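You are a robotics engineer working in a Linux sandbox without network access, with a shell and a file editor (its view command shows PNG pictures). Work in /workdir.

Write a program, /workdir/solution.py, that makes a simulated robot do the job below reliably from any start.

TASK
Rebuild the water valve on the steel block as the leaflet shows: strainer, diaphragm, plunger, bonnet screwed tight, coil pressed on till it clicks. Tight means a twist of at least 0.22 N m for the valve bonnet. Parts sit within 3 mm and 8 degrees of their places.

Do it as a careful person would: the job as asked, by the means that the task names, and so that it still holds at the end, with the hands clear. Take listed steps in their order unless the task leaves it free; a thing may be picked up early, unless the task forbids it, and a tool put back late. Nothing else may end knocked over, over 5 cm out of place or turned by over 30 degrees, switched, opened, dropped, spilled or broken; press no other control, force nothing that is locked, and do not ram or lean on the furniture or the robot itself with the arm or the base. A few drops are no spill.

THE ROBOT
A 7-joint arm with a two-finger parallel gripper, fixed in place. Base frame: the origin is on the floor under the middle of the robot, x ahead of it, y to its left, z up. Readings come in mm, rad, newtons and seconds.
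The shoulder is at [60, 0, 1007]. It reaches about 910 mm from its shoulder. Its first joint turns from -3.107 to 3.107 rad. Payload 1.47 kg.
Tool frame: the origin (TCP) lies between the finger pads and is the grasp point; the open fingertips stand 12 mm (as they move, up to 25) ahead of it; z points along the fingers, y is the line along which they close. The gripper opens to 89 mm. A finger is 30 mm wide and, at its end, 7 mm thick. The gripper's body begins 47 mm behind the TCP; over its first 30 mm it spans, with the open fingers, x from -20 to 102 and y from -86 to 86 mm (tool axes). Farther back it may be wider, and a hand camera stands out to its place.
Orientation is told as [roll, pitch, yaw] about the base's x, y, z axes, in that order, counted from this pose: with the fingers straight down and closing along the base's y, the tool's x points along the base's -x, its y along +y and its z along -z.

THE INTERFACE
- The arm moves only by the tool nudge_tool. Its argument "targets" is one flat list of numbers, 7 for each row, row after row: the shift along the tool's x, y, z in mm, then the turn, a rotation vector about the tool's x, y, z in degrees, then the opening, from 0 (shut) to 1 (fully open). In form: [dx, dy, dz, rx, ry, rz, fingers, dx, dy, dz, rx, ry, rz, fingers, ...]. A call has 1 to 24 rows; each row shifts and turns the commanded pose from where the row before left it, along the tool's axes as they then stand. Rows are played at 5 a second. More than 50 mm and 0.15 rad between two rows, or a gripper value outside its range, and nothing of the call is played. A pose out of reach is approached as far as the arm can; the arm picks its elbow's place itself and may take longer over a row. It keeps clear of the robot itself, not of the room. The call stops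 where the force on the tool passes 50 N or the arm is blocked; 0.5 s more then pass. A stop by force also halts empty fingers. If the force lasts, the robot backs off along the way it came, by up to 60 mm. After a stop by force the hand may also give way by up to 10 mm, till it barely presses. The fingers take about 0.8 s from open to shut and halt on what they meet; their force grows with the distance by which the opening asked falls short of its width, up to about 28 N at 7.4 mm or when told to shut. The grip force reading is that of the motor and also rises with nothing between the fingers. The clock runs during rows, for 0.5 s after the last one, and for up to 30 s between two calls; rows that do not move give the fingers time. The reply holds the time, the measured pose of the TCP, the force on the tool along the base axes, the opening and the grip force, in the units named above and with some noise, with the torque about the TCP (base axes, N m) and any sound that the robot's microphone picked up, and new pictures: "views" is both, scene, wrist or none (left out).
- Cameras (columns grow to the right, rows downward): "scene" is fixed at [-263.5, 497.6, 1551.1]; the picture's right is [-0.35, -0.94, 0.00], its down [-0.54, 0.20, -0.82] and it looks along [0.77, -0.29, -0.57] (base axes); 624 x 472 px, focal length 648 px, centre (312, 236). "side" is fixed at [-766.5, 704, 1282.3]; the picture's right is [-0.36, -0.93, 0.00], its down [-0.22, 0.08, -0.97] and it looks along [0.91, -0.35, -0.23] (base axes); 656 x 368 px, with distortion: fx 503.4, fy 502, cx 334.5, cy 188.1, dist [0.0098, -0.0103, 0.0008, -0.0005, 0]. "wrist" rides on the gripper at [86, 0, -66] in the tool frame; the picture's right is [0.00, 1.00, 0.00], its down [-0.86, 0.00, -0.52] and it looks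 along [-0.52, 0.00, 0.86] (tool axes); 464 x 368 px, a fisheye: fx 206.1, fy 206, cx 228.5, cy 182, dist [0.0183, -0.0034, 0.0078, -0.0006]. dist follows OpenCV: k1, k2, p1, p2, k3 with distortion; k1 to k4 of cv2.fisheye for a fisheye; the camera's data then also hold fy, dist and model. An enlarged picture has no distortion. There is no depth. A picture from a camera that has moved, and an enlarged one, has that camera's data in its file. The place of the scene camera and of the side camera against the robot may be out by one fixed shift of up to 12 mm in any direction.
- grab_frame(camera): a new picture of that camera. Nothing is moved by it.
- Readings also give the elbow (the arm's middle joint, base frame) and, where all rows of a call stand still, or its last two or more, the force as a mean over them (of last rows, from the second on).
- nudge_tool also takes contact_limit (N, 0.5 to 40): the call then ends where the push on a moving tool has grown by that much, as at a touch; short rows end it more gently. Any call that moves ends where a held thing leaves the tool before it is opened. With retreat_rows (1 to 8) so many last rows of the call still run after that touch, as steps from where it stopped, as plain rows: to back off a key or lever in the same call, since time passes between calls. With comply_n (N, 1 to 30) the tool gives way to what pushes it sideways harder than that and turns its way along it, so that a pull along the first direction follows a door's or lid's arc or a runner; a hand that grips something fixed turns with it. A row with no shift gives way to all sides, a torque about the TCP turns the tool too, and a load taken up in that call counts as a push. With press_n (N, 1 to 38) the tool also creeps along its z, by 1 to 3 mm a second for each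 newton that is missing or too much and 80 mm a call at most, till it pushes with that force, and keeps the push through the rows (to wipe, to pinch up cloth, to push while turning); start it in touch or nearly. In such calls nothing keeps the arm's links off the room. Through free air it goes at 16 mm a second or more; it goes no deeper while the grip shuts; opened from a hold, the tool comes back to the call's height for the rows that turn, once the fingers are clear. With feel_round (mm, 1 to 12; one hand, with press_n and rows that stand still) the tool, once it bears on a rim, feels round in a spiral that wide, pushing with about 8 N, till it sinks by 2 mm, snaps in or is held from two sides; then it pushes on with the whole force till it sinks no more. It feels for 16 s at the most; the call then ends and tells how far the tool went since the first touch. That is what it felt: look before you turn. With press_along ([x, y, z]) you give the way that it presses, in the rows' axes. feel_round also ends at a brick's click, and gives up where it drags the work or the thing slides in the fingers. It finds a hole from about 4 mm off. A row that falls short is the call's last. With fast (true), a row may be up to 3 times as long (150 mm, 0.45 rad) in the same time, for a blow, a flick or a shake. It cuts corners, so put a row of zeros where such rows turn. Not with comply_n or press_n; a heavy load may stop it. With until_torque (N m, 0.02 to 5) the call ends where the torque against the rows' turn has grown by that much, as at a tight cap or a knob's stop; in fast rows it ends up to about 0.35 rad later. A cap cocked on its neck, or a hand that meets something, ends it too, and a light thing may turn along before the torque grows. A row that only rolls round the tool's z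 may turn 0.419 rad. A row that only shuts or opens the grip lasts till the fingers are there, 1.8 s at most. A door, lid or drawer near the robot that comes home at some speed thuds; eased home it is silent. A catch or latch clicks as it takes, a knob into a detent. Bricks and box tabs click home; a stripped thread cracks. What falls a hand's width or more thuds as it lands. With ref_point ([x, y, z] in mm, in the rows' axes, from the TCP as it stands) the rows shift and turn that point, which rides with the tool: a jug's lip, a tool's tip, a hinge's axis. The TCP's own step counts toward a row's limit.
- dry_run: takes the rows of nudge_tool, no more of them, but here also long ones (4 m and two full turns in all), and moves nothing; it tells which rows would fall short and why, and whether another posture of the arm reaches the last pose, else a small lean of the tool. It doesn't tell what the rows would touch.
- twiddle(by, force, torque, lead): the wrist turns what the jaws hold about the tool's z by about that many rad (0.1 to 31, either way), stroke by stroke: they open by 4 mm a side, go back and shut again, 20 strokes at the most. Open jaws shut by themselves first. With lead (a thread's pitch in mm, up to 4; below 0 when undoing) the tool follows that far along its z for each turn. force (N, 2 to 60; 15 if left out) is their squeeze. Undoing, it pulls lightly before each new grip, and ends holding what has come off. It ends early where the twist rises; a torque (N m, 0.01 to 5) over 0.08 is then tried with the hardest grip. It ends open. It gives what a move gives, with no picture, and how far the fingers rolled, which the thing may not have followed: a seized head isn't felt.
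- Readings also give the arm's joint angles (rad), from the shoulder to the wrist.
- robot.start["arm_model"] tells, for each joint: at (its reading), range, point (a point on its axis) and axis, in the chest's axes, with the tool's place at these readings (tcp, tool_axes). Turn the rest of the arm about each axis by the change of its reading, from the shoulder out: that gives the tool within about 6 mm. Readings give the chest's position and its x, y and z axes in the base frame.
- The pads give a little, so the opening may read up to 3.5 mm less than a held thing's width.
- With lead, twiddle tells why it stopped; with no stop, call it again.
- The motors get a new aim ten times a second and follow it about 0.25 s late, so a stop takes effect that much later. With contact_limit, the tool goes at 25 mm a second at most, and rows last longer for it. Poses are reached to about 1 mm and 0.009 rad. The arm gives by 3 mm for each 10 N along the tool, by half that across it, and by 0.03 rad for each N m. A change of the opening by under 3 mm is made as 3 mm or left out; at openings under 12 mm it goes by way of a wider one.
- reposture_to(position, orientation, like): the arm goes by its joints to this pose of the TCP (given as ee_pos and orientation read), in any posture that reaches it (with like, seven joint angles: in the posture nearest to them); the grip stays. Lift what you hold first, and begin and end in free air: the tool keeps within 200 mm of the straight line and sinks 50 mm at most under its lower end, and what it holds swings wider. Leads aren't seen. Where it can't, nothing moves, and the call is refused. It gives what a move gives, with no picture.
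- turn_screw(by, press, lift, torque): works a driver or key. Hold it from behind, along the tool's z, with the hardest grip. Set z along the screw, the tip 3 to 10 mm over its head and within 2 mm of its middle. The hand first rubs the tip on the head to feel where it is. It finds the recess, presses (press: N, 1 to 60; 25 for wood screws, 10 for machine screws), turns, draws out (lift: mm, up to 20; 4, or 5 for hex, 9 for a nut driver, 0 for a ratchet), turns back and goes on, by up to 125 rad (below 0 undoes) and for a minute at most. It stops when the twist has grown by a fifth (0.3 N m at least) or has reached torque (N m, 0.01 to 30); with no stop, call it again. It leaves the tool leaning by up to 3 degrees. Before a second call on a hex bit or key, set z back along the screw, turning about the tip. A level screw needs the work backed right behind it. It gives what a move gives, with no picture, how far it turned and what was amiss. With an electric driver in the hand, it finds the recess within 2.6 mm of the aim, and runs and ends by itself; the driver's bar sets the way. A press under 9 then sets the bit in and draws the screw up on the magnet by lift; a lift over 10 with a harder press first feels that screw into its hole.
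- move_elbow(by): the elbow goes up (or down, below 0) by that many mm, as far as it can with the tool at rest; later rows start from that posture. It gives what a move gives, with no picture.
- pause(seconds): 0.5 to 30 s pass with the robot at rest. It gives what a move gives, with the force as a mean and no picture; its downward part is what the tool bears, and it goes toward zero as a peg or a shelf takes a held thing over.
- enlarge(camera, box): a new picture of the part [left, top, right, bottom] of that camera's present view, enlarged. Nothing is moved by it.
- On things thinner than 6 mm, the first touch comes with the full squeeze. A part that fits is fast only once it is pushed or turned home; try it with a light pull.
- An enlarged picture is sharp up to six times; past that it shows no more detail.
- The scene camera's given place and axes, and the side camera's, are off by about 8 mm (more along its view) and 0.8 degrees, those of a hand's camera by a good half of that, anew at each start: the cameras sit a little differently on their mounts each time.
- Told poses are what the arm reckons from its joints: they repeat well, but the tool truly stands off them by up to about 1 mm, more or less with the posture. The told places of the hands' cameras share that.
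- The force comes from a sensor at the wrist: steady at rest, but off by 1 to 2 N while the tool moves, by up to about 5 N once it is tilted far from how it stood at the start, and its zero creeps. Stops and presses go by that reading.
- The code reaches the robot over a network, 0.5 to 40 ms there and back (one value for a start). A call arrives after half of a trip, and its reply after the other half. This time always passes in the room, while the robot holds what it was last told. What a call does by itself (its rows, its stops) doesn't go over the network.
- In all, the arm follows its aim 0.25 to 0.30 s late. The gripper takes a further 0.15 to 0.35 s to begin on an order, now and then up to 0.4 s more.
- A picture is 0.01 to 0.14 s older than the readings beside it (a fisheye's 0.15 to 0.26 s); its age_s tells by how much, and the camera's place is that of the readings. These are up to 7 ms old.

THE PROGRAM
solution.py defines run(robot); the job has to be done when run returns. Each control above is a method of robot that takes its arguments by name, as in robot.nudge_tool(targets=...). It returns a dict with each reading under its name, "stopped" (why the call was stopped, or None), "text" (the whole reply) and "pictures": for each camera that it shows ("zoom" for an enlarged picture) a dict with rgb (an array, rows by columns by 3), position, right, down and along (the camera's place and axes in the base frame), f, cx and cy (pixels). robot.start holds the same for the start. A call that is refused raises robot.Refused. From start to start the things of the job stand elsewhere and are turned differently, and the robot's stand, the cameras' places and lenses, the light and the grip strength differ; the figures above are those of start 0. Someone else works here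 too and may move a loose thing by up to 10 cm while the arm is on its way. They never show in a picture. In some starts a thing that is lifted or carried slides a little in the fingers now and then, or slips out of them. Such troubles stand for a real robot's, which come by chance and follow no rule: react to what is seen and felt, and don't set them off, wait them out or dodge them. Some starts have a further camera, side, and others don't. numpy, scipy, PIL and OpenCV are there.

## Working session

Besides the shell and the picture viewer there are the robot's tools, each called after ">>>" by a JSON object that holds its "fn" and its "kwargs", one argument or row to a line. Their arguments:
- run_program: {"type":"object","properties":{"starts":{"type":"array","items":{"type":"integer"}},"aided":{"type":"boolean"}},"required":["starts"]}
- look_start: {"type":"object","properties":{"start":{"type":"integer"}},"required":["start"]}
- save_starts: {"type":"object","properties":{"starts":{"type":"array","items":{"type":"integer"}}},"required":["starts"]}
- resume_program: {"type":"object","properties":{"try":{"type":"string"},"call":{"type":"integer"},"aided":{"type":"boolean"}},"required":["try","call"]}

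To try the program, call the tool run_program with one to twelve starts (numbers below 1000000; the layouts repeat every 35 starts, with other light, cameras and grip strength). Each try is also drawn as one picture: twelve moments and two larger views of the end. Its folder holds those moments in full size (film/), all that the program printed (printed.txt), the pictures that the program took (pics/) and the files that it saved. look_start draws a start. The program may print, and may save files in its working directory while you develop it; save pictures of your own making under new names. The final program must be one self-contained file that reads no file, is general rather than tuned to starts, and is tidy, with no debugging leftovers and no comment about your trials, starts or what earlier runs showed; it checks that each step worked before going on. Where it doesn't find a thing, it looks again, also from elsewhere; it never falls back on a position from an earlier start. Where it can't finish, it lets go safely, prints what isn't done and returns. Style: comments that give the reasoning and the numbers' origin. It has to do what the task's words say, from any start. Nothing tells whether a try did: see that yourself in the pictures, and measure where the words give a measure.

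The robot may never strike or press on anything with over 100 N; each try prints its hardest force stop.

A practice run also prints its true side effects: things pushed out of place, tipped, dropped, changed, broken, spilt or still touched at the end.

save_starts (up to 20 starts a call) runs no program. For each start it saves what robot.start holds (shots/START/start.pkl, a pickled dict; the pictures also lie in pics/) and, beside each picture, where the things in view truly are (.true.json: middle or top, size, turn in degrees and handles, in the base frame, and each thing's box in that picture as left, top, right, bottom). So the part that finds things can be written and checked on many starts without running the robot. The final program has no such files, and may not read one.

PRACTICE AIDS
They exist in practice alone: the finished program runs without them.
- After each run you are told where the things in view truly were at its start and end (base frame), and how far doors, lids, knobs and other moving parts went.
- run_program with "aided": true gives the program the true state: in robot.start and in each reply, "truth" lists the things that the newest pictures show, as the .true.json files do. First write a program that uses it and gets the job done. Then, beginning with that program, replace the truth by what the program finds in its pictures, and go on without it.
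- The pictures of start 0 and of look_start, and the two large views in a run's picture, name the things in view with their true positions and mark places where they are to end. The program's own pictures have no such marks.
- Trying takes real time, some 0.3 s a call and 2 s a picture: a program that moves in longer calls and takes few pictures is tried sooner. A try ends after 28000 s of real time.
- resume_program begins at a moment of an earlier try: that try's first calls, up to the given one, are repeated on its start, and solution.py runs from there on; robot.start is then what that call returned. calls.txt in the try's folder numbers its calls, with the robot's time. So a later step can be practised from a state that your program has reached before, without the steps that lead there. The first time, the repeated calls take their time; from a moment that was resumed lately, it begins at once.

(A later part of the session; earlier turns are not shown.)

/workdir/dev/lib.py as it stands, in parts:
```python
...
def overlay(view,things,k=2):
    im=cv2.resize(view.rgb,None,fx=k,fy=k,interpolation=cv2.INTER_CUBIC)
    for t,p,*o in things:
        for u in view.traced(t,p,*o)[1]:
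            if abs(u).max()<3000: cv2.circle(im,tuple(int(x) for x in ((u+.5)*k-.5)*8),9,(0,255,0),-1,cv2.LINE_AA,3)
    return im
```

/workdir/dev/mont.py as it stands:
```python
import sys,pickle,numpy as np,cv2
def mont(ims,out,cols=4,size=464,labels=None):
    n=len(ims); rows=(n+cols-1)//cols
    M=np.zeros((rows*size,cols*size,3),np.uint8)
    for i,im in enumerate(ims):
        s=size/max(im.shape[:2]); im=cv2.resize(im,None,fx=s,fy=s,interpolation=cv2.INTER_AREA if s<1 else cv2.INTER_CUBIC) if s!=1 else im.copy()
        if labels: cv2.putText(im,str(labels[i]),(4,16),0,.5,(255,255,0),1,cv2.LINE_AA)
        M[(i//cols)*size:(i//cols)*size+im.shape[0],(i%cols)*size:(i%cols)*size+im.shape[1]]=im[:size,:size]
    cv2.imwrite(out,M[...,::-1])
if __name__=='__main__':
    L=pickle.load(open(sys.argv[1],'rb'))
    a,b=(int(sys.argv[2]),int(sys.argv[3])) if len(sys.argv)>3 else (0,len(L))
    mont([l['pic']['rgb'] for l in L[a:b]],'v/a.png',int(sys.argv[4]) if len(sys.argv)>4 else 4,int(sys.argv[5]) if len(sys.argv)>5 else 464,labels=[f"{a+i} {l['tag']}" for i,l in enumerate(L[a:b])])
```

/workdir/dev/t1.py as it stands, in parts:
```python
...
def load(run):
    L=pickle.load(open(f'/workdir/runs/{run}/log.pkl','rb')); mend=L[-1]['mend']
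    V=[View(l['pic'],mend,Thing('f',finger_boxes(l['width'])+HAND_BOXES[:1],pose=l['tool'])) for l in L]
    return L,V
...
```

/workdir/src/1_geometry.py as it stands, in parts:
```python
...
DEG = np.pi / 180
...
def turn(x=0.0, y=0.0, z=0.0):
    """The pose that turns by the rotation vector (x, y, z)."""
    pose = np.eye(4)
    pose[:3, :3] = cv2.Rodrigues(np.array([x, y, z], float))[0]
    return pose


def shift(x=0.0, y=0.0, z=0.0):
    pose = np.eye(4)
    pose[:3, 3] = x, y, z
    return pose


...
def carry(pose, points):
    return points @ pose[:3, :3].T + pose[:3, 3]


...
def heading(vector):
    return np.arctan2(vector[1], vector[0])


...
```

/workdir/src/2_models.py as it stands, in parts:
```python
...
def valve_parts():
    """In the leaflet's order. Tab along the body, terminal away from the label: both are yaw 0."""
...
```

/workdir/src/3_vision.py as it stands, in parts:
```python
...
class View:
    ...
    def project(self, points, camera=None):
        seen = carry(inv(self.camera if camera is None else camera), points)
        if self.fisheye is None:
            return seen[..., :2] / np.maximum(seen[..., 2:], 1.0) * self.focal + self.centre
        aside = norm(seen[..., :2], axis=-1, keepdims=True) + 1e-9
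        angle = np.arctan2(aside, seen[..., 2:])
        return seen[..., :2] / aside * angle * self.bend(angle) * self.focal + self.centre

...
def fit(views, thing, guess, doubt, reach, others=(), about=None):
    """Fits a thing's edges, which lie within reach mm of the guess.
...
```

```bash
cd /workdir; cat src/4_arm.py src/5_bench.py
```

```text
# ---------------------------------------------------------------- the arm

class Joints:
    """The arm's own model, to know beforehand where its joints and links would go."""

    def __init__(self, start):
        model = start["arm_model"]
        self.chest = pose_of(start["chest position"], np.array(start["chest axes"], float).T)
        self.at, self.limits = np.array(model["at"]), np.array(model["range"])
        self.points, self.axes = np.array(model["point"], float), unit(np.array(model["axis"], float))
        self.tool = pose_of(model["tcp"], np.array(model["tool_axes"], float).T)
        self.shoulder = carry(self.chest, self.points[0])
        self.span = norm(self.points[3] - self.points[1]) + norm(self.points[5] - self.points[3])

    def forward(self, angles):
        pose, points, axes = self.chest, [], []
        for point, axis, change in zip(self.points, self.axes, angles - self.at):
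            points.append(carry(pose, point))
            axes.append(pose[:3, :3] @ axis)
            step = turn(*axis * change)
            step[:3, 3] = point - step[:3, :3] @ point
            pose = pose @ step
        return pose @ self.tool, np.array(points), np.array(axes)

    def solve(self, angles, goal):
        """The angles and joint places that give this pose with the least change, or None.

        Straight, the arm is neither exact nor stiff, so the last 3 mm of its span stay unused.
        """
        for _ in range(25):
            tool, points, axes = self.forward(angles)
            # A turn counts as the way that it makes at 250 mm, the hand's length.
            error = np.r_[goal[:3, 3] - tool[:3, 3], 250 * cv2.Rodrigues(goal[:3, :3] @ tool[:3, :3].T)[0][:, 0]]
            if norm(error) < 1:
                return (angles, points) if norm(points[5] - points[1]) < self.span - 3 else None
            slopes = np.c_[np.cross(axes, tool[:3, 3] - points), 250 * axes].T
            change = slopes.T @ np.linalg.solve(slopes @ slopes.T + 25 * np.eye(6), error)
            angles = angles + change * min(1, 0.5 / np.abs(change).max())
        return None

    def allowed(self, angles):
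        return (np.abs(angles - self.limits.mean(1)) < np.ptp(self.limits, axis=1) / 2 - 0.15).all()


def split(pose):
    """A tool pose as its yaw and the tilt (a rotation vector) that follows the yaw."""
    x, y, z, w = Rotation.from_matrix(pose[:3, :3] @ FINGERS_DOWN).as_quat()
    yaw = 2 * np.arctan2(z, w)
    return yaw, rotvec(turn(z=-yaw) @ pose @ pose_of((0, 0, 0), FINGERS_DOWN))


def tool_pose(position, yaw, tilt=(0, 0, 0)):
    return shift(*position) @ turn(z=yaw) @ turn(*tilt) @ pose_of((0, 0, 0), FINGERS_DOWN)


def between(start, goal, step=35.0, swing=0.14, long_way=False):
    """Poses along the straight line to the goal, at most step mm and swing rad apart."""
    (yaw, tilt), (last_yaw, last_tilt) = split(start), split(goal)
    way, spin = goal[:3, 3] - start[:3, 3], wrap(last_yaw - yaw)
    spin -= 2 * np.pi * np.sign(spin) * long_way
    count = int(max(norm(way) / step, np.hypot(spin, 1.5 * norm(last_tilt - tilt)) / swing * 1.05)) + 1
    return [tool_pose(start[:3, 3] + t * way, yaw + t * spin, tilt + t * (last_tilt - tilt))
            for t in np.arange(1, count + 1) / count]


class Arm:
    """The robot's controls in terms of poses."""

    def __init__(self, robot):
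        self.robot, self.joints = robot, Joints(robot.start)
        self.mend = np.eye(4)
        self.read(robot.start)
        self.lens = View(robot.start["pictures"]["wrist"])
        self.mount = inv(self.tool) @ self.lens.told
        self.aim, self.opening = self.tool, min(self.width, FULL_OPENING)

    def read(self, reply):
        axes = Rotation.from_euler("xyz", reply["orientation"]).as_matrix() @ FINGERS_DOWN
        self.tool, self.angles = pose_of(reply["ee_pos"], axes), np.array(reply["joint angles"])
        self.width, self.heard = reply["width"], str(reply.get("heard") or "")
        return reply["stopped"]

    def play(self, poses, **limits):
        """Goes through the poses. Returns why the arm stopped early, or None."""
        for first in range(0, len(poses), 24):
            rows = []
            for pose in poses[first:first + 24]:
                step, self.aim = inv(self.aim) @ pose, pose
                rows += [*step[:3, 3], *rotvec(step) / DEG, self.opening / FULL_OPENING]
            stopped = self.read(self.robot.nudge_tool(targets=[float(x) for x in rows], **limits))
            if stopped:
                self.aim = self.tool
                return stopped
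        return None

    def move(self, poses):
        """A move through free air that ends at rest, so that readings and pictures agree."""
        stopped = self.play(poses + poses[-1:] * 2)
        if stopped:
            raise Upset(f"the move was stopped ({stopped})")
        # Rows count from the robot's own aim. Beyond its usual error, that aim is not where ours is.
        gap = inv(self.aim) @ self.tool
        if norm(gap[:3, 3]) > 1.5 or norm(rotvec(gap)) > 0.012:
            self.aim = self.tool

    def feel(self, goal, force, step=2.0):
        """Creeps towards the goal till the push has grown by force. Returns whether it did."""
        stopped = self.play(between(self.aim, goal, step), contact_limit=force)
        if stopped and "as much as was asked" not in stopped:
            raise Upset(f"the move was stopped ({stopped})")
        return bool(stopped)

    def corrected(self, goal):
        """The aim that brings the tool, as it now stands off its aim, to the goal."""
        return shift(*self.aim[:3, 3] - self.tool[:3, 3]) @ goal

    def set_opening(self, opening):
        self.opening = float(np.clip(opening, 0, FULL_OPENING))
        self.play([self.aim])

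    def view(self, picture):
        return View(picture, self.mend, Thing("fingers", finger_boxes(self.width) + HAND_BOXES[:1], pose=self.tool))

    def look(self):
        return self.view(self.robot.grab_frame(camera="wrist")["pictures"]["wrist"])

    def zoom(self, point, radius):
        """An enlarged picture of what lies within radius of the point."""
        camera = self.tool @ self.mount @ self.mend
        middle = self.lens.project(np.asarray(point), camera)
        half = np.clip(self.lens.focal[0] * radius / norm(point - camera[:3, 3]), 24, 125)
        middle = np.clip(middle, half, self.lens.size - half)
        box = [int(x) for x in (*middle - half, *middle + half)]
        return self.view(self.robot.enlarge(camera="wrist", box=box)["pictures"]["zoom"])


# ---------------------------------------------------------------- the bench

OVERVIEW = 335.0  # TCP over the table at which the fingertips clear a standing A3 leaflet
SURE = 0.55  # share of its edges that must show for a thing to count as seen


def lean_out(shoulder, point, angle):
    """The turn that points a downward tool away from the robot by angle: it gains reach."""
    return turn(*np.cross(unit((point - shoulder) * (1, 1, 0)), UP) * angle)


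class Bench:
    """What stands where, how it is found, and how the hand gets about without touching it."""

    def __init__(self, robot):
        self.robot, self.arm = robot, Arm(robot)
        self.body, self.board, self.parts = valve_body(), parts_board(), valve_parts()
        self.table = self.leaflet = self.clutter = self.last_survey = None
        self.fitted = []  # the parts that sit in the valve
        self.held, self.in_hand = None, None  # the part in the fingers, and its pose in the tool's frame

    # Getting about

    def things(self, *but):
        everything = [self.body, self.board, self.leaflet, *self.parts]
        return [thing for thing in everything if thing and thing.pose is not None and thing not in but]

    def distance(self, points, *but):
        """From each point to the nearest thing; what is held does not count."""
        gaps = [points[..., 2] - self.table] + [thing.distance(points) for thing in self.things(self.held, *but)]
        if self.clutter is not None:
            gaps.append(self.clutter.query(points, distance_upper_bound=150)[0] - 25)
        return np.min(gaps, axis=0)

    def clearance(self, poses, opening, *but, load=np.zeros((0, 3))):
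        """The hand's least distance from everything at each pose, with a load given in the tool's frame."""
        skin = np.vstack([hand_skin(opening), load])
        return self.distance(np.array([carry(pose, skin) for pose in poses]), *but).min(1)

    def links_clear(self, places):
        """Forearm and wrist are 70 mm thick at most, counted from the line through their joints."""
        forearm = places[3] + np.linspace(0, 1, 8)[:, None] * (places[5] - places[3])
        return self.distance(forearm).min() > 70 and self.distance(places[6:]).min() > 50

    def reachable(self, pose, angles=None):
        """The joint angles at a pose if the arm can hold it, whichever way the wrist rolls there."""
        solved = self.arm.joints.solve(self.arm.angles if angles is None else angles, pose)
        if solved is None:
            return None
        angles = np.r_[solved[0][:6], wrap(solved[0][6])]
        return angles if self.arm.joints.allowed(angles) and self.links_clear(solved[1]) else None

    def drawn_in(self, pose):
        """The pose, brought nearer to the robot as far as it must be to be reached."""
        inward = unit((self.arm.joints.shoulder - pose[:3, 3]) * (1, 1, 0))
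        for mm in range(0, 200, 15):
            if self.arm.joints.solve(self.arm.angles, shift(*inward * mm) @ pose):
                return shift(*inward * (mm + 10 * (mm > 0))) @ pose
        return pose

    def passable(self, poses):
        angles, joints = self.arm.angles, self.arm.joints
        free = False  # the arm may start close to a joint's end, but must not go back there
        for pose in poses:
            solved = joints.solve(angles, pose)
            if solved is None or not self.links_clear(solved[1]) or free and not joints.allowed(solved[0]):
                return False
            angles, free = solved[0], joints.allowed(solved[0])
        return free

    def route(self, goal):
        """The legs of the lowest clear way to the goal, or None."""
        start, opening = self.arm.aim, self.arm.width
        load = carry(self.in_hand, self.held.skin) if self.held else np.zeros((0, 3))
        here, there = self.clearance([start, goal], opening, load=load)
        if there < 2 or self.reachable(goal) is None:
            return None
        margin, top = min(15, here - 1, there - 1), max(start[2, 3], goal[2, 3])
        for height in None, top, top + 30, top + 70, top + 130, self.table + OVERVIEW:
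            stops = [start, start, goal, goal]
            if height is not None:
                stops[1:3] = [self.drawn_in(shift(z=max(height - pose[2, 3], 0)) @ pose) for pose in (start, goal)]
            for long_way in False, True:
                legs = [between(stops[i], stops[i + 1], long_way=long_way and i == 1) for i in range(3)
                        if i == 1 or not np.allclose(stops[i], stops[i + 1])]
                fine = [between(stops[i], stops[i + 1], 12, 0.1, long_way and i == 1) for i in range(3)]
                if self.passable(sum(legs, [])):
                    if self.clearance(sum(fine, []), opening, load=load).min() > margin:
                        return legs
                    break
        return None

    def travel(self, goal):
        """Goes to the goal. Returns False, unmoved, if there is no clear way."""
        legs = self.route(goal)
        for leg in legs or []:
            self.arm.move(leg)
        return legs is not None

    def viewpoint(self, point, distance, roll, lean=0.0):
        """A tool pose that shows the point clear of the fingers. roll is about the last joint's angle."""
        shoulder = self.arm.joints.shoulder
        pose = lean_out(shoulder, point, lean) @ tool_pose((0, 0, 0), heading(point - shoulder) - np.pi - roll)
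        # The picture is free from 20 degrees behind the tool's z to the fingers at 40: aim at the middle.
        seen = CAMERA_AT + distance * np.array([-np.sin(10 * DEG), 0, np.cos(10 * DEG)])
        return self.drawn_in(shift(*point - carry(pose, seen)) @ pose)

    def rolls(self):
        """Rolls of the wrist to look with: the present one first, then ever more different ones."""
        now = np.clip(self.arm.angles[6], -2.5, 2.5)
        return [now] + sorted(np.linspace(-2.4, 2.4, 5), key=lambda roll: abs(abs(roll - now) - 1.8))

    # Finding the board, the block and the leaflet

    def locate_board(self):
        """From the start's pictures, else from a sweep of the hand round the robot."""
        arm, pictures = self.arm, self.robot.start["pictures"]
        views = [View(pictures[name]) for name in ("wrist", "scene", "side") if name in pictures]
        shoulder = arm.joints.shoulder
        first = heading(arm.tool[:3, 3] - shoulder)
        height = max(arm.tool[2, 3], shoulder[2]) + 90
        for swing in 0, 0.5, 1.0, 0.4, -0.2, -0.7, -1.2, None:
            for view in views:
                self.board.pose = find_board(view)
                if self.board.pose is not None and norm(self.board.pose[:3, 3] - shoulder) < 1000:
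                    self.table = self.board.pose[2, 3]
                    return
            if swing is not None:
                arm.move(between(arm.aim, shift(z=height - arm.aim[2, 3]) @ arm.aim))
                place = np.r_[carry(turn(z=first + swing), np.array([420, 0, 0]))[:2] + shoulder[:2], height]
                roll = np.clip(arm.angles[6], -1.8, 1.8)
                arm.move(between(arm.aim, tool_pose(place, first + swing - np.pi - roll)))
                views = [arm.look(), View(self.robot.grab_frame(camera="scene")["pictures"]["scene"])]
        raise GiveUp("the parts board is nowhere to be seen")

    def overview(self, point):
        """Two stereo pairs, facing opposite ways, from high over the point."""
        arm, pairs = self.arm, []
        rise = self.table + OVERVIEW - arm.aim[2, 3]
        if rise > 0 and self.leaflet is None:
            arm.move(between(arm.aim, self.drawn_in(shift(z=rise) @ arm.aim)))
        for roll in sorted((-np.pi / 2, np.pi / 2), key=lambda r: abs(r - arm.angles[6])):
            pose = self.viewpoint(np.r_[point[:2], self.table], 400, roll)
            if self.travel(self.drawn_in(shift(z=self.table + OVERVIEW - pose[2, 3]) @ pose)):
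                first = arm.look()
                inward = unit((arm.joints.shoulder - arm.aim[:3, 3]) * (1, 1, 0))
                arm.move(between(arm.aim, shift(*35 * inward) @ arm.aim))
                pairs.append((first, arm.look()))
        return pairs

    def map_obstacles(self, pairs):
        """Whatever stands taller than the valve's own things is to be kept clear of."""
        points = np.vstack([np.zeros((0, 3))] + [stereo_points(*pair) for pair in pairs])
        points = points[(points[:, 2] > self.table + 20) & (points[:, 2] < self.table + OVERVIEW - 60)]
        for thing in self.body, self.board:
            if thing.pose is not None:
                points = points[(thing.distance(points) > 25) & (norm((points - thing.pose[:3, 3])[:, :2], axis=1) > 90)]
        self.leaflet = leaning_sheet(points, self.table, self.board.pose[:3, 3])
        points = points[points[:, 2] > self.table + 75]
        if self.leaflet:
            points = points[self.leaflet.distance(points) > 15]
        if len(points):  # a lone point is a mismatch
            points = points[cKDTree(points).query_ball_point(points, 25, return_length=True) > 4]
        self.clutter = cKDTree(points) if len(points) else None

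    def find_body(self, views):
        """Searches the table for the steel block. Returns whether it was found."""
        stances, found = [turn(z=yaw) for yaw in circle(48)[:24]], []
        for view in views:
            cells = np.r_[view.eye[:2], self.table] + grid(490, 140)
            cells = cells[view.inside(view.project(cells), 20) & (norm(cells - self.arm.joints.shoulder, axis=1) < 950)]
            for _, guess in search(view, self.body, stances, cells, 70, 7)[:3]:
                for flip in 0, np.pi:  # the block alone looks the same both ways round
                    found.append(fit([view], self.body, guess @ turn(z=flip), [8, 8, 12, .01, .01, .08], 8))
        for guess, _ in sorted(found, key=lambda entry: -entry[1])[:4]:
            height = self.arm.tool[2, 3] + 66 - guess[2, 3]
            self.body.pose = None
            if self.travel(self.viewpoint(guess[:3, 3], height, self.rolls()[0])):
                view = self.arm.zoom(guess[:3, 3], 130)
                pose, share = max((self.refit_body(view, guess @ turn(z=flip)) for flip in (0, np.pi)),
                                  key=lambda entry: entry[1])
                if share > SURE:
                    self.body.pose = shift(*pose[:3, 3]) @ turn(z=heading(pose[:3, 0]))
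                    return True
        return False

    def refit_body(self, view, guess):
        """The body's pose in one view, from a guess that may be some 20 mm out."""
        stances = [pose_of((0, 0, dz), guess[:3, :3]) @ turn(z=yaw) for dz in (-12, 0, 12) for yaw in (-.04, 0, .04)]
        others = self.things(self.body, self.board)
        for _, guess in search(view, self.body, stances, [guess[:3, 3]], 27, 3, others):
            return fit([view], self.body, guess, [8, 8, 8, .012, .012, .05], 4, others)
        return guess, 0.0

    def calibrate(self):
        """Finds how the camera really sits on the hand: the block must be in one place from all sides.

        Rolling the wrist shows the camera's place across the tool, leaning it the place along it.
        """
        arm, body, matches = self.arm, self.body, []
        middle = carry(body.pose, np.array([-10, 0, 40]))
        side = np.sign(arm.angles[6]) or 1
        for roll, lean, distance in ((2.3, 0, 210), (1.5, 28, 170), (0.5, 0, 160), (-0.5, 28, 170),
                                     (-1.4, 14, 200), (-2.3, 0, 165)):
            if self.travel(self.viewpoint(middle, distance, side * roll, lean * DEG)):
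                view = arm.zoom(middle, 80)
                pose, share = self.refit_body(view, body.pose)
                if share > SURE:
                    matches.append(Match(view, body, pose, 1.5))
        if len(matches) < 4:
            raise Upset("too few good views of the block")
        values = adjust(lambda v: np.concatenate([m.misses(body.pose @ nudged(v[:6]), nudged(v[6:])) for m in matches]),
                        np.array([20, 20, 20, 1e-4, 1e-4, .05, 8, 8, 8, .015, .015, .015]), np.zeros(12), 40)
        for noise in 10, 3, 2:
            values = adjust(lambda v: np.concatenate([m.misses(body.pose @ nudged(v[:6]), nudged(v[6:])) for m in matches]),
                        np.array([20, 20, 20, 1e-4, 1e-4, .05, 8, 8, 8, .015, .015, .015]), values, noise)
        body.pose = body.pose @ nudged(values[:6])
        arm.mend[:] = arm.mend @ nudged(values[6:])
        self.table = self.board.pose[2, 3] = body.pose[2, 3]

    def get_bearings(self):
        self.arm.set_opening(FULL_OPENING)
        self.locate_board()
        pairs = []
        for offset in (0, 0), (0, 200), (150, 0), (0, -200), (-150, 0):
            fresh = self.overview(self.board.pose[:2, 3] + offset)
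            pairs += fresh
            for first, _ in fresh:  # seen from straight above, the board tells the table's height better
                pose = find_board(first)
                if pose is not None and norm(pose[:2, 3] - self.board.pose[:2, 3]) < 150:
                    self.board.pose, self.table = pose, pose[2, 3]
            self.map_obstacles(pairs)
            if self.find_body([first for first, _ in fresh]):
                try:
                    self.calibrate()
                except Upset as trouble:
                    print(f"{trouble}; looking again")
                    continue
                self.map_obstacles(pairs)
                return
        raise GiveUp("the valve on its steel block is nowhere to be seen")
```

```bash
cd /workdir; cat dev/tail.py dev/exp1.py dev/lib.py dev/t1.py dev/t2.py
```

```text
# ================= debugging tail (never part of the final program)
import pickle as _pk, time as _tm, traceback as _tb
np.set_printoptions(precision=2,suppress=True,linewidth=170)
_LOG=[]; _T={}; _t0=_tm.time()
def _truth(r):
    for t in r.get('truth') or []: _T[t['name'].split()[-1]]=t
class _Spy:
    def __init__(s,r): s._r=r; s.start=r.start; s.Refused=r.Refused; s.t=0; _truth(r.start)
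    def __getattr__(s,n):
        f=getattr(s._r,n)
        def g(**k):
            r=f(**k); _truth(r); s.t=r.get('t',s.t)
            if r.get('stopped'): print(f'      [{s.t:.0f}] {n} stopped: {r["stopped"][:70]} F={r.get("wrist_force")} T={r.get("ft_torque")}')
            if r.get('heard'): print(f'      [{s.t:.0f}] HEARD {r["heard"]}')
            for kk in r:
                if 'short' in kk: print('      ',kk,r[kk])
            return r
        return g
_view=Arm.view
def _v(self,pic):
    v=_view(self,pic); v.idx=len(_LOG)
    _LOG.append(dict(pic=pic,tool=self.tool.copy(),width=self.width,mend=self.mend.copy(),truth=dict(_T),q=self.angles.copy(),tag='',fits=[])); return v
Arm.view=_v
_fit=fit
def fit(views,thing,guess,doubt,reach,others=(),about=None):
    pose,share=_fit(views,thing,guess,doubt,reach,others,about)
    i=getattr(views[-1],'idx',None)
    if i is not None: _LOG[i]['fits'].append(dict(name=thing.name,guess=guess,pose=pose,share=share,doubt=doubt,reach=reach,about=about,others=[(o.name,o.pose.copy()) for o in others]))
    return pose,share
_move=Arm.move
def _m(self,poses):
    q=self.angles
    for p in poses:
        s=self.joints.solve(q,p); q=q if s is None else s[0]
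    _move(self,poses); gap=inv(poses[-1])@self.tool
    if abs(q-self.angles).max()>.25 or norm(gap[:3,3])>1.5 or norm(rotvec(gap))>.012: print('      move: gap',gap[:3,3],rotvec(gap)/DEG,'q',self.angles,'dq',self.angles-q)
Arm.move=_m
def _wrapm(cls,name,fmt=None):
    f=getattr(cls,name)
    def g(self,*a,**k):
        t=_tm.process_time(); r=f(self,*a,**k)
        print(f'  [{self.robot.t:.0f}s pic {len(_LOG)} cpu {_tm.process_time()-t:.1f}] {name}',*[x.name for x in a if hasattr(x,'name')],fmt(self,r,*a) if fmt else '')
        return r
    setattr(cls,name,g)
def _ps(p): return 'None' if p is None else f'{p[:3,3]} y{heading(p[:3,0])/DEG:.1f} t{tilt_of(p)/DEG:.1f}'
def _tr(n):
    t=_T.get(n); return '' if not t else f'TRUE {t["centre"]} y{t.get("yaw")} t{t.get("tilt")}'
_wrapm(Bench,'locate_board',lambda s,r:_ps(s.board.pose)+_tr('board'))
_wrapm(Bench,'map_obstacles',lambda s,r,*a:(f'{_ps(s.leaflet.pose@shift((s.leaflet.solids[0].low[0]+s.leaflet.solids[0].high[0])/2))} w{(s.leaflet.solids[0].high-s.leaflet.solids[0].low)[0]:.0f}' if s.leaflet else 'NO LEAFLET')+f' clutter {0 if s.clutter is None else s.clutter.n} '+_tr('leaflet'))
_wrapm(Bench,'find_body',lambda s,r,*a:_ps(s.body.pose)+_tr('body'))
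_wrapm(Bench,'calibrate',lambda s,r:_ps(s.body.pose)+f' mend {s.arm.mend[:3,3]} {rotvec(s.arm.mend)/DEG}')
def run(robot):
    robot=_Spy(robot)
    try:
        b=Bench(robot); b.get_bearings()
        for k in range(2):
            P=b.board.pose[:3,3]
            print(b.travel(b.viewpoint(P,280,b.rolls()[k]))); v=b.arm.zoom(P,175); _LOG[-1]['tag']='survey'; print(_ps(find_board(v,b.table)))
            for n in 'strainer diaphragm plunger bonnet coil'.split():
                b.arm.zoom(np.array(_T[n]['centre']),45); _LOG[-1]['tag']=n
        for l in _LOG: l['table']=b.table; l['board']=b.board.pose; l['body']=b.body.pose
    except Exception: _tb.print_exc(file=__import__('sys').stdout)
    finally: _pk.dump(_LOG,open('log.pkl','wb')); print('real',_tm.time()-_t0)
import glob,sys,pickle,time,os
sys.path.insert(0,'/workdir/dev')
exec(''.join(open(f).read() for f in sorted(glob.glob('/workdir/src/[1-9]_*.py'))))
from mont import mont
from lay import LAY
np.set_printoptions(precision=2,suppress=True,linewidth=160)
def overlay(view,things,k=2):
    im=cv2.resize(view.rgb,None,fx=k,fy=k,interpolation=cv2.INTER_CUBIC)
    for t,p,*o in things:
        for u in view.traced(t,p,*o)[1]:
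            if abs(u).max()<3000: cv2.circle(im,tuple(int(x) for x in ((u+.5)*k-.5)*8),9,(0,255,0),-1,cv2.LINE_AA,3)
    return im
exec(open('/workdir/dev/lib.py').read())
def load(run):
    L=pickle.load(open(f'/workdir/runs/{run}/log.pkl','rb')); mend=L[-1]['mend']
    V=[View(l['pic'],mend,Thing('f',finger_boxes(l['width'])+HAND_BOXES[:1],pose=l['tool'])) for l in L]
    return L,V
if __name__=='__main__':
  ims=[]
  for run in sys.argv[1:]:
    L,V=load(run)
    for a,b in ((0,1),(2,3)):
        P=stereo_points(V[a],V[b]); im=cv2.resize(V[a].rgb,None,fx=2,fy=2)
        for p,u in zip(P,V[a].project(P)):
            cv2.circle(im,tuple(int(x) for x in u*2),2,(255,0,0) if p[2]>770 else (0,255,0) if p[2]>730 else (0,0,255),-1)
        ims.append(im)
  mont(ims,'/workdir/v/a.png',2,800)
from t1 import *
def axis_frame(pose):
    a=pose[:3,2]; y=unit(np.cross(UP,a)); return pose_of(pose[:3,3],np.c_[np.cross(y,a),y,a])
ims=[];lab=[]
for run in sys.argv[1:]:
    L,V=load(run); table=L[-1]['table']; board=parts_board(); board.pose=find_board(V[11],table)
    for i,l in enumerate(L):
        if l['tag']!='survey': continue
        v=V[i]; cells=board.pose[:3,3]+grid(175,35); cells=cells[v.inside(v.project(cells))]
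        cells[:,2]+=8*(board.solids[0].distance(carry(inv(board.pose),cells+4*UP))<0)
        shown=[]
        for k,part in enumerate(valve_parts()):
            T=l['truth'][part.name]; c=cells
            if part.colour:
                m=cv2.boxFilter(v.colour(part.colour).astype(np.float32),-1,(45,45),normalize=False); u=np.clip(v.project(cells+12*UP),0,463).astype(int); c=cells[m[u[:,1],u[:,0]]>25]
            for tip in (0,90) if part.name in('strainer','bonnet') else (0,):
                t=time.process_time(); F=search(v,part,part.stances(tip),c,17.5,2.5); out=''
                for sc,g in F[:4]:
                    if tip: p,sh=fit([v],part,g,[.7,3,3,.15,.03,.5],2.5,about=axis_frame(g))
                    else: p,sh=fit([v],part,g,[3,3,.7,.01,.01,.2],2.5)
                    e=norm(part.middle(p)-T['centre']); out+=f' | {sc:.2f} {sh:.2f} e{e:.0f}'
                    if e<6 and tip==T['tilt']:
                        z=V[i+1+k]; p2,s2=fit([z],part,p,[.7,3,3,.15,.03,.5] if tip else [3,3,.7,.01,.01,.2],1.5,about=axis_frame(p) if tip else None); out+=f' Z{s2:.2f} {part.middle(p2)-T["centre"]}'
                        if (part.name) not in [x[0].name for x in shown]: shown.append((part,p)); ims.append(overlay(z,[(part,p2)])); lab.append(f'{s2:.2f}')
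                print(f'{run} {i} {part.name[:5]} tip{tip} n{len(c)} {time.process_time()-t:.1f}s',out)
        ims.append(overlay(v,shown)); lab.append(run)
mont(ims,'/workdir/v/a.png',6,330,lab)
```

```bash
cd /workdir; cat dev/mont.py; cat dev/lay.py | head -30; cat dev/base.py | head -120; cat shots/3/pics/*wrist*.true.json | head -120
```

```text
import sys,pickle,numpy as np,cv2
def mont(ims,out,cols=4,size=464,labels=None):
    n=len(ims); rows=(n+cols-1)//cols
    M=np.zeros((rows*size,cols*size,3),np.uint8)
    for i,im in enumerate(ims):
        s=size/max(im.shape[:2]); im=cv2.resize(im,None,fx=s,fy=s,interpolation=cv2.INTER_AREA if s<1 else cv2.INTER_CUBIC) if s!=1 else im.copy()
        if labels: cv2.putText(im,str(labels[i]),(4,16),0,.5,(255,255,0),1,cv2.LINE_AA)
        M[(i//cols)*size:(i//cols)*size+im.shape[0],(i%cols)*size:(i%cols)*size+im.shape[1]]=im[:size,:size]
    cv2.imwrite(out,M[...,::-1])
if __name__=='__main__':
    L=pickle.load(open(sys.argv[1],'rb'))
    a,b=(int(sys.argv[2]),int(sys.argv[3])) if len(sys.argv)>3 else (0,len(L))
    mont([l['pic']['rgb'] for l in L[a:b]],'v/a.png',int(sys.argv[4]) if len(sys.argv)>4 else 4,int(sys.argv[5]) if len(sys.argv)>5 else 464,labels=[f"{a+i} {l['tag']}" for i,l in enumerate(L[a:b])])
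import json,pickle,os,numpy as np
LAY={}
for s in range(35):
    if not os.path.exists(f'/workdir/shots/{s}/start.pkl'): continue
    T={}
    for c in ('scene','wrist','side'):
        f=f'/workdir/shots/{s}/pics/000_{c}.true.json'
        if os.path.exists(f):
            for t in json.load(open(f))['things']: T[t['name'].split()[-1]]=t
    LAY[s]=T
import numpy as np, pickle, time
from scipy.spatial.transform import Rotation as Rot
R0=np.diag([-1.,1.,-1.])
def rotz(a): return Rot.from_rotvec([0,0,a]).as_matrix()
def roty(a): return Rot.from_rotvec([0,a,0]).as_matrix()
def down(yaw,tilt=0): return rotz(yaw)@R0@roty(tilt)
class Arm:
    def __init__(s,robot):
        s.r=robot; s.take(robot.start); s.grip=min(1,s.last['width']/88.7); s.log=[]; s.cp=s.p.copy(); s.cR=s.R.copy()
    def take(s,r):
        s.last=r; s.p=np.array(r['ee_pos'],float); s.R=Rot.from_euler('xyz',r['orientation']).as_matrix()@R0
        return r
    def rows(s,p,R,grip,step=45,ang=.14):
        d=np.asarray(p,float)-s.cp; w=Rot.from_matrix(s.cR.T@R).as_rotvec()
        n=max(1,int(np.ceil(max(np.linalg.norm(d)/step,np.linalg.norm(w)/ang))))
        out=[];Rc=s.cR
        for i in range(n):
            out.append([*(Rc.T@d/n),*np.degrees(w/n),grip]); Rc=Rc@Rot.from_rotvec(w/n).as_matrix()
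        return out
    def move(s,p,R,grip=None,step=45,**kw):
        if grip is not None: s.grip=grip
        rows=s.rows(p,R,s.grip,step)
        s.cp=np.array(p,float); s.cR=R
        for i in range(0,len(rows),24):
            r=s.take(s.r.nudge_tool(targets=[float(x) for q in rows[i:i+24] for x in q],**kw))
            if r['stopped']:
                print('STOP',r['stopped']); s.cp=s.p.copy(); s.cR=s.R.copy(); break
        return r
    def err(s,p,R): return np.round(s.p-p,2),np.round(np.degrees(Rot.from_matrix(s.R@R.T).as_rotvec()),2)
    def hold(s,n=3,grip=None,**kw):
        if grip is not None: s.grip=grip
        return s.take(s.r.nudge_tool(targets=[0,0,0,0,0,0,s.grip]*n,**kw))
    def pause(s,t): return s.take(s.r.pause(seconds=t))
    def campos(s): return s.p+s.R@np.array([86,0,-66.])
    def pix(s,P):
        q=s.R.T@(np.asarray(P,float)-s.campos())
        c=np.array([q[1],-.8557*q[0]-.5175*q[2],-.5175*q[0]+.8557*q[2]])
        r=np.hypot(c[0],c[1]); th=np.arctan2(r,c[2]); th=th*(1+.0183*th**2-.0034*th**4+.0078*th**6-.0006*th**8)
        return np.array([228.5,182])+206.1*th*c[:2]/max(r,1e-9)
    def zoom(s,P,rad,tag=''):
        u=s.pix(P); h=max(206.1*rad/np.linalg.norm(np.asarray(P)-s.campos()),20)
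        box=[int(max(0,u[0]-h)),int(max(0,u[1]-h)),int(min(464,u[0]+h)),int(min(368,u[1]+h))]
        r=s.r.enlarge(camera='wrist',box=box); z=r['pictures']['zoom']
        s.log.append(dict(tag=tag,pic=z,p=s.p.copy(),R=s.R.copy(),P=P,box=box,width=s.last['width'],truth=r.get('truth'),q=s.last['joint angles']))
        return z
    def frame(s,cam='wrist',tag=''):
        r=s.r.grab_frame(camera=cam); z=r['pictures'][cam]
        s.log.append(dict(tag=tag,pic=z,p=s.p.copy(),R=s.R.copy(),width=s.last['width'],truth=r.get('truth')))
        return z
    def save(s,name='log.pkl'): pickle.dump(s.log,open(name,'wb'))
def truth(robot):
    T={}
    for t in robot.start['truth']: T[t['name'].split()[-1]]=t
    return T
def tip(w): return np.sqrt(55**2-(w/2-8.9)**2)-30.04
def show(tag,r): print(tag,'|',' ; '.join(l for l in r['text'].split('\n') if not l.startswith(('chest','elbow'))),{k:r[k] for k in r if k not in ('stopped', 'text', 't', 'ee_pos', 'orientation', 'wrist_force', 'ft_torque', 'width', 'finger_force', 'joint angles', 'elbow', 'chest position', 'chest axes', 'truth', 'pictures','mean force')})
def tr(a,*names):
    r=a.r.grab_frame(camera='scene'); print('   truth',[(t['name'].split()[-1],t['centre'],t.get('yaw'),t.get('tilt')) for t in r.get('truth',[]) if t['name'].split()[-1] in names])
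{"time_s": 0.0, "things": [{"name": "water valve body", "centre": [721.0, 209.0, 778.0], "size": [170.0, 110.0, 56.0], "yaw": 137.0, "tilt": 0, "foot_top_z": [750.0, 806.0], "box": [164, 246, 226, 290]}, {"name": "inlet strainer", "centre": [539.0, 317.0, 759.0], "size": [18.0, 18.0, 27.0], "yaw": 1.0, "tilt": 90, "foot_top_z": [748.0, 769.0], "box": [225, 225, 236, 232]}, {"name": "valve diaphragm", "centre": [491.0, 273.0, 768.0], "size": [28.0, 28.0, 20.0], "yaw": -25.0, "tilt": 0, "foot_top_z": [758.0, 778.0], "box": [206, 210, 217, 222]}, {"name": "valve plunger", "centre": [418.0, 237.0, 772.0], "size": [10.0, 10.0, 28.0], "yaw": 79.0, "tilt": 0, "foot_top_z": [758.0, 786.0], "box": [190, 186, 196, 196]}, {"name": "valve bonnet", "centre": [511.0, 193.0, 781.0], "size": [46.0, 46.0, 56.0], "yaw": -13.0, "tilt": 90, "foot_top_z": [758.0, 804.0], "box": [169, 210, 192, 236]}, {"name": "solenoid coil", "centre": [430.0, 189.0, 772.0], "size": [32.0, 38.0, 28.0], "yaw": -27.0, "tilt": 0, "foot_top_z": [758.0, 786.0], "box": [162, 186, 184, 204]}, {"name": "valve parts board", "centre": [488.0, 226.0, 757.0], "size": [200.0, 140.0, 14.0], "yaw": 171.0, "tilt": 0, "foot_top_z": [750.0, 764.0], "box": [162, 169, 228, 245]}]}
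```

```bash
cd /workdir/dev; python3 t2.py 017_start3 017_start30 | cut -c1-220
```

```text
017_start3 11 strai tip0 n2 0.1s  | 0.49 0.32 e14 | 0.10 0.00 e23
017_start3 11 strai tip90 n2 0.4s  | 0.52 0.59 e2 Z0.64 [-0.35 -1.8   0.25] | 0.29 0.28 e14
017_start3 11 diaph tip0 n35 0.2s  | 0.77 0.92 e2 Z0.94 [-0.15 -1.27 -0.05] | 0.60 0.49 e109 | 0.60 0.49 e56 | 0.52 0.33 e2 Z0.92 [-0.14 -1.28 -0.06]
017_start3 11 plung tip0 n96 0.3s  | 0.63 0.42 e80 | 0.63 0.34 e1 Z0.75 [-1.09 -0.2   0.15] | 0.56 0.46 e35 | 0.47 0.40 e4 Z0.14 [ 4.07 -2.62  0.16]
017_start3 11 bonne tip0 n96 0.4s  | 0.43 0.47 e80 | 0.41 0.28 e81 | 0.40 0.26 e81 | 0.35 0.46 e80
017_start3 11 bonne tip90 n96 5.3s  | 0.57 0.54 e3 Z0.38 [-0.72 -1.82  1.42] | 0.56 0.56 e1 Z0.65 [-0.66 -0.81  0.06] | 0.49 0.39 e143 | 0.40 0.39 e173
017_start3 11 coil tip0 n4 0.3s  | 0.63 0.78 e4 Z0.63 [-2.16 -3.01 -0.12] | 0.38 0.30 e11 | 0.23 0.21 e35 | 0.21 0.21 e38
017_start3 17 strai tip0 n1 0.1s  | 0.58 0.39 e12
017_start3 17 strai tip90 n1 0.2s  | 0.48 0.50 e2 Z0.60 [ 0.47 -1.35  0.88]
017_start3 17 diaph tip0 n29 0.2s  | 0.74 0.91 e1 Z0.94 [ 0.71 -0.93 -0.03] | 0.58 0.38 e114 | 0.55 0.39 e3 Z0.21 [-2.25 -1.78 -0.19] | 0.46 0.18 e115
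017_start3 17 plung tip0 n96 0.3s  | 0.55 0.49 e82 | 0.45 0.43 e38 | 0.43 0.33 e139 | 0.42 0.40 e1 Z0.84 [-0.33 -0.36  0.17]
017_start3 17 bonne tip0 n96 0.4s  | 0.42 0.45 e79 | 0.42 0.23 e82 | 0.33 0.21 e117 | 0.33 0.24 e86
017_start3 17 bonne tip90 n96 5.4s  | 0.54 0.63 e1 Z0.74 [ 0.19 -0.62  1.03] | 0.49 0.47 e4 Z0.52 [-1.22 -3.57  0.81] | 0.47 0.38 e199 | 0.41 0.29 e171
017_start3 17 coil tip0 n6 0.3s  | 0.60 0.74 e4 Z0.69 [-1.24 -2.77 -0.1 ] | 0.36 0.37 e6 | 0.32 0.29 e38 | 0.31 0.28 e13
017_start30 11 strai tip0 n3 0.2s  | 0.54 0.57 e1 Z0.65 [-0.59  0.7   0.3 ] | 0.50 0.57 e1 Z0.65 [-0.59  0.71  0.29] | 0.28 0.14 e32
017_start30 11 strai tip90 n3 0.5s  | 0.48 0.19 e32 | 0.41 0.30 e7 | 0.40 0.28 e32
017_start30 11 diaph tip0 n30 0.2s  | 0.79 0.82 e1 Z0.85 [-0.7   0.98 -0.35] | 0.70 0.83 e1 Z0.85 [-0.7   0.98 -0.36] | 0.68 0.38 e73 | 0.67 0.82 e1 Z0.85 [-0.7   0.98 -0.35]
017_start30 11 plung tip0 n96 0.3s  | 0.66 0.61 e33 | 0.61 0.59 e91 | 0.55 0.41 e1 Z0.70 [-0.7   0.33 -0.25] | 0.55 0.31 e35
017_start30 11 bonne tip0 n96 0.3s  | 0.63 0.58 e1 Z0.74 [-1.46  0.46 -0.11] | 0.45 0.46 e78 | 0.45 0.24 e87 | 0.40 0.29 e119
017_start30 11 bonne tip90 n96 5.1s  | 0.50 0.37 e121 | 0.47 0.26 e139 | 0.39 0.50 e125 | 0.39 0.27 e41
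017_start30 11 coil tip0 n8 0.4s  | 0.72 0.76 e3 Z0.74 [-1.17  3.26 -1.32] | 0.44 0.27 e8 | 0.43 0.38 e144 | 0.36 0.32 e145
017_start30 17 strai tip0 n2 0.1s  | 0.50 0.55 e0 Z0.55 [0.14 0.07 0.27] | 0.41 0.41 e1 Z0.42 [0.16 0.23 0.02]
017_start30 17 strai tip90 n2 0.3s  | 0.43 0.26 e5 | 0.40 0.14 e25
017_start30 17 diaph tip0 n31 0.2s  | 0.73 0.85 e1 Z0.82 [ 0.02  0.35 -0.31] | 0.65 0.84 e1 Z0.85 [ 0.03  0.35 -0.29] | 0.63 0.44 e75 | 0.61 0.34 e4 Z0.23 [-1.53  2.36 -0.35]
017_start30 17 plung tip0 n96 0.3s  | 0.64 0.47 e32 | 0.62 0.77 e1 Z0.77 [-0.22 -0.19 -0.12] | 0.57 0.37 e30 | 0.49 0.49 e86
017_start30 17 bonne tip0 n96 0.4s  | 0.64 0.68 e1 Z0.66 [-0.49 -0.24 -0.15] | 0.45 0.27 e84 | 0.44 0.27 e71 | 0.42 0.22 e8
017_start30 17 bonne tip90 n96 5.4s  | 0.51 0.40 e143 | 0.48 0.37 e224 | 0.42 0.25 e129 | 0.41 0.36 e126
017_start30 17 coil tip0 n7 0.4s  | 0.64 0.84 e3 Z0.79 [-0.46  2.88 -0.37] | 0.49 0.37 e138 | 0.46 0.27 e9 | 0.38 0.24 e7
```

View /workdir/v/a.png

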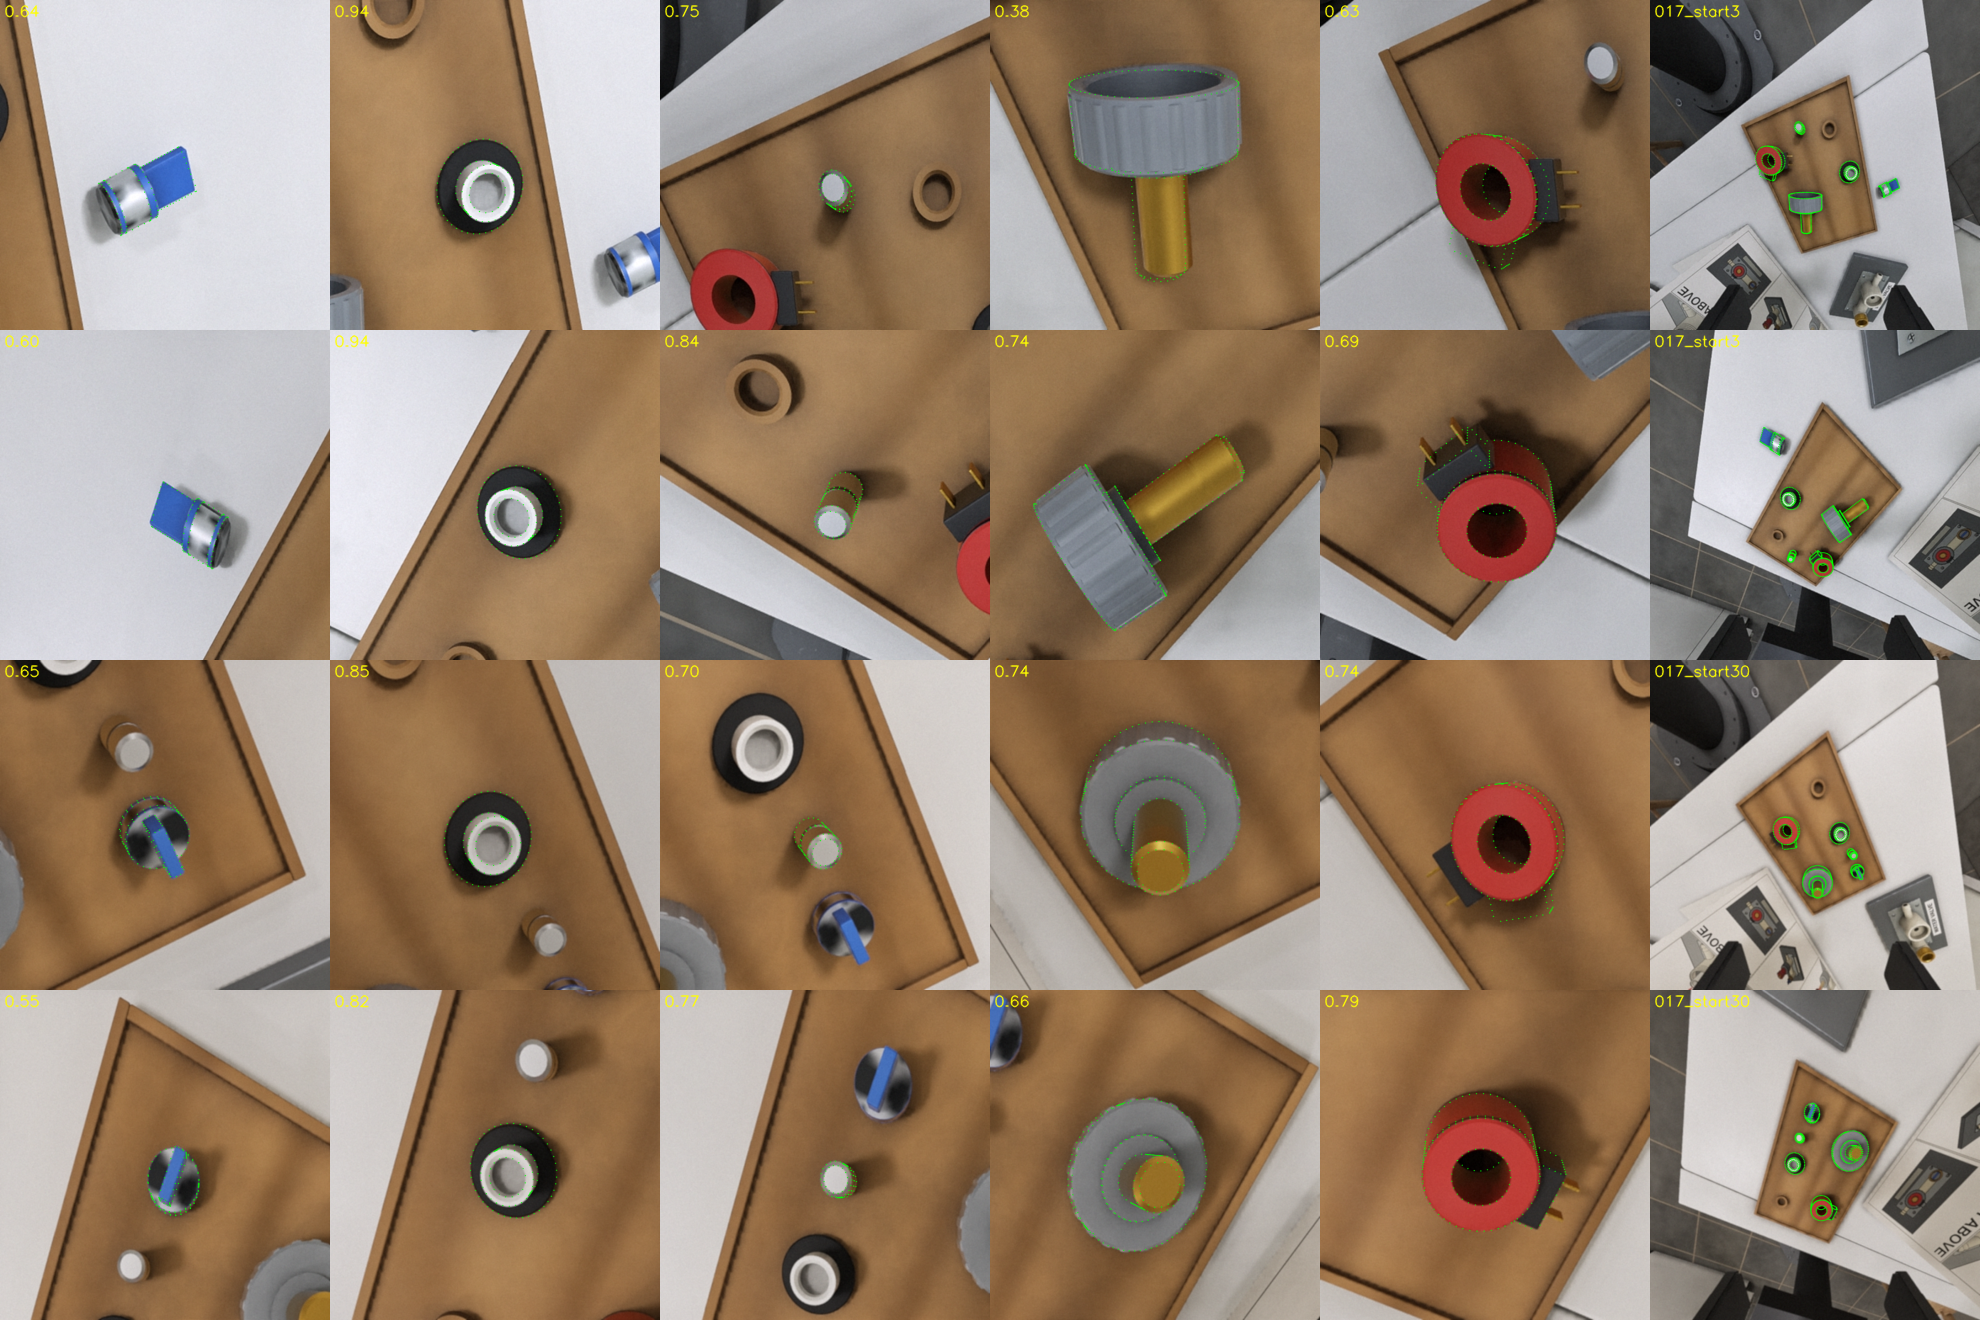

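```bash
cd /workdir/dev; cat > t3.py <<'E'
from t1 import *
ims=[];lab=[]
for run in ('017_start3','017_start30'):
    L,V=load(run); table=L[-1]['table']
    for i,l in enumerate(L):
        if l['tag']!='coil': continue
        v=V[i]; T=l['truth']['coil']; part=valve_parts()[4]
        print(T)
        g=shift(*T['centre'][:2],table+8)@turn(z=T['yaw']*DEG)@shift(0,-3,0)
        p,s=fit([v],part,g,[3,3,.7,.01,.01,.01],2.5)
        print(p[:3,3],heading(p[:3,0])/DEG,s)
        im=overlay(v,[(part,p)],4); c=(v.project(carry(p,np.array([0,12,18.])))*4).astype(int)
        im=np.pad(im,((500,500),(500,500),(0,0)))[c[1]:c[1]+1000,c[0]:c[0]+1000]
        ims.append(im); lab.append(f'{s:.2f}')
mont(ims,'/workdir/v/a.png',2,800,lab)
E
python3 t3.py
```

```text
{'name': 'solenoid coil', 'centre': [430.0, 189.0, 772.0], 'size': [32.0, 38.0, 28.0], 'yaw': -27.0, 'tilt': 0, 'foot_top_z': [758.0, 786.0]}
[427.83 186.15 758.46] -27.363064788184968 0.7121951219512195
{'name': 'solenoid coil', 'centre': [430.0, 189.0, 772.0], 'size': [32.0, 38.0, 28.0], 'yaw': -27.0, 'tilt': 0, 'foot_top_z': [758.0, 786.0]}
[428.77 186.23 758.28] -26.83443722033827 0.7382198952879581
{'name': 'solenoid coil', 'centre': [462.0, 182.0, 772.0], 'size': [32.0, 38.0, 28.0], 'yaw': -179.0, 'tilt': 0, 'foot_top_z': [758.0, 786.0]}
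[460.76 185.3  757.2 ] -179.11258102630939 0.8115183246073299
{'name': 'solenoid coil', 'centre': [462.0, 182.0, 772.0], 'size': [32.0, 38.0, 28.0], 'yaw': -179.0, 'tilt': 0, 'foot_top_z': [758.0, 786.0]}
[461.57 184.82 758.11] -179.1390248009862 0.774869109947644
```

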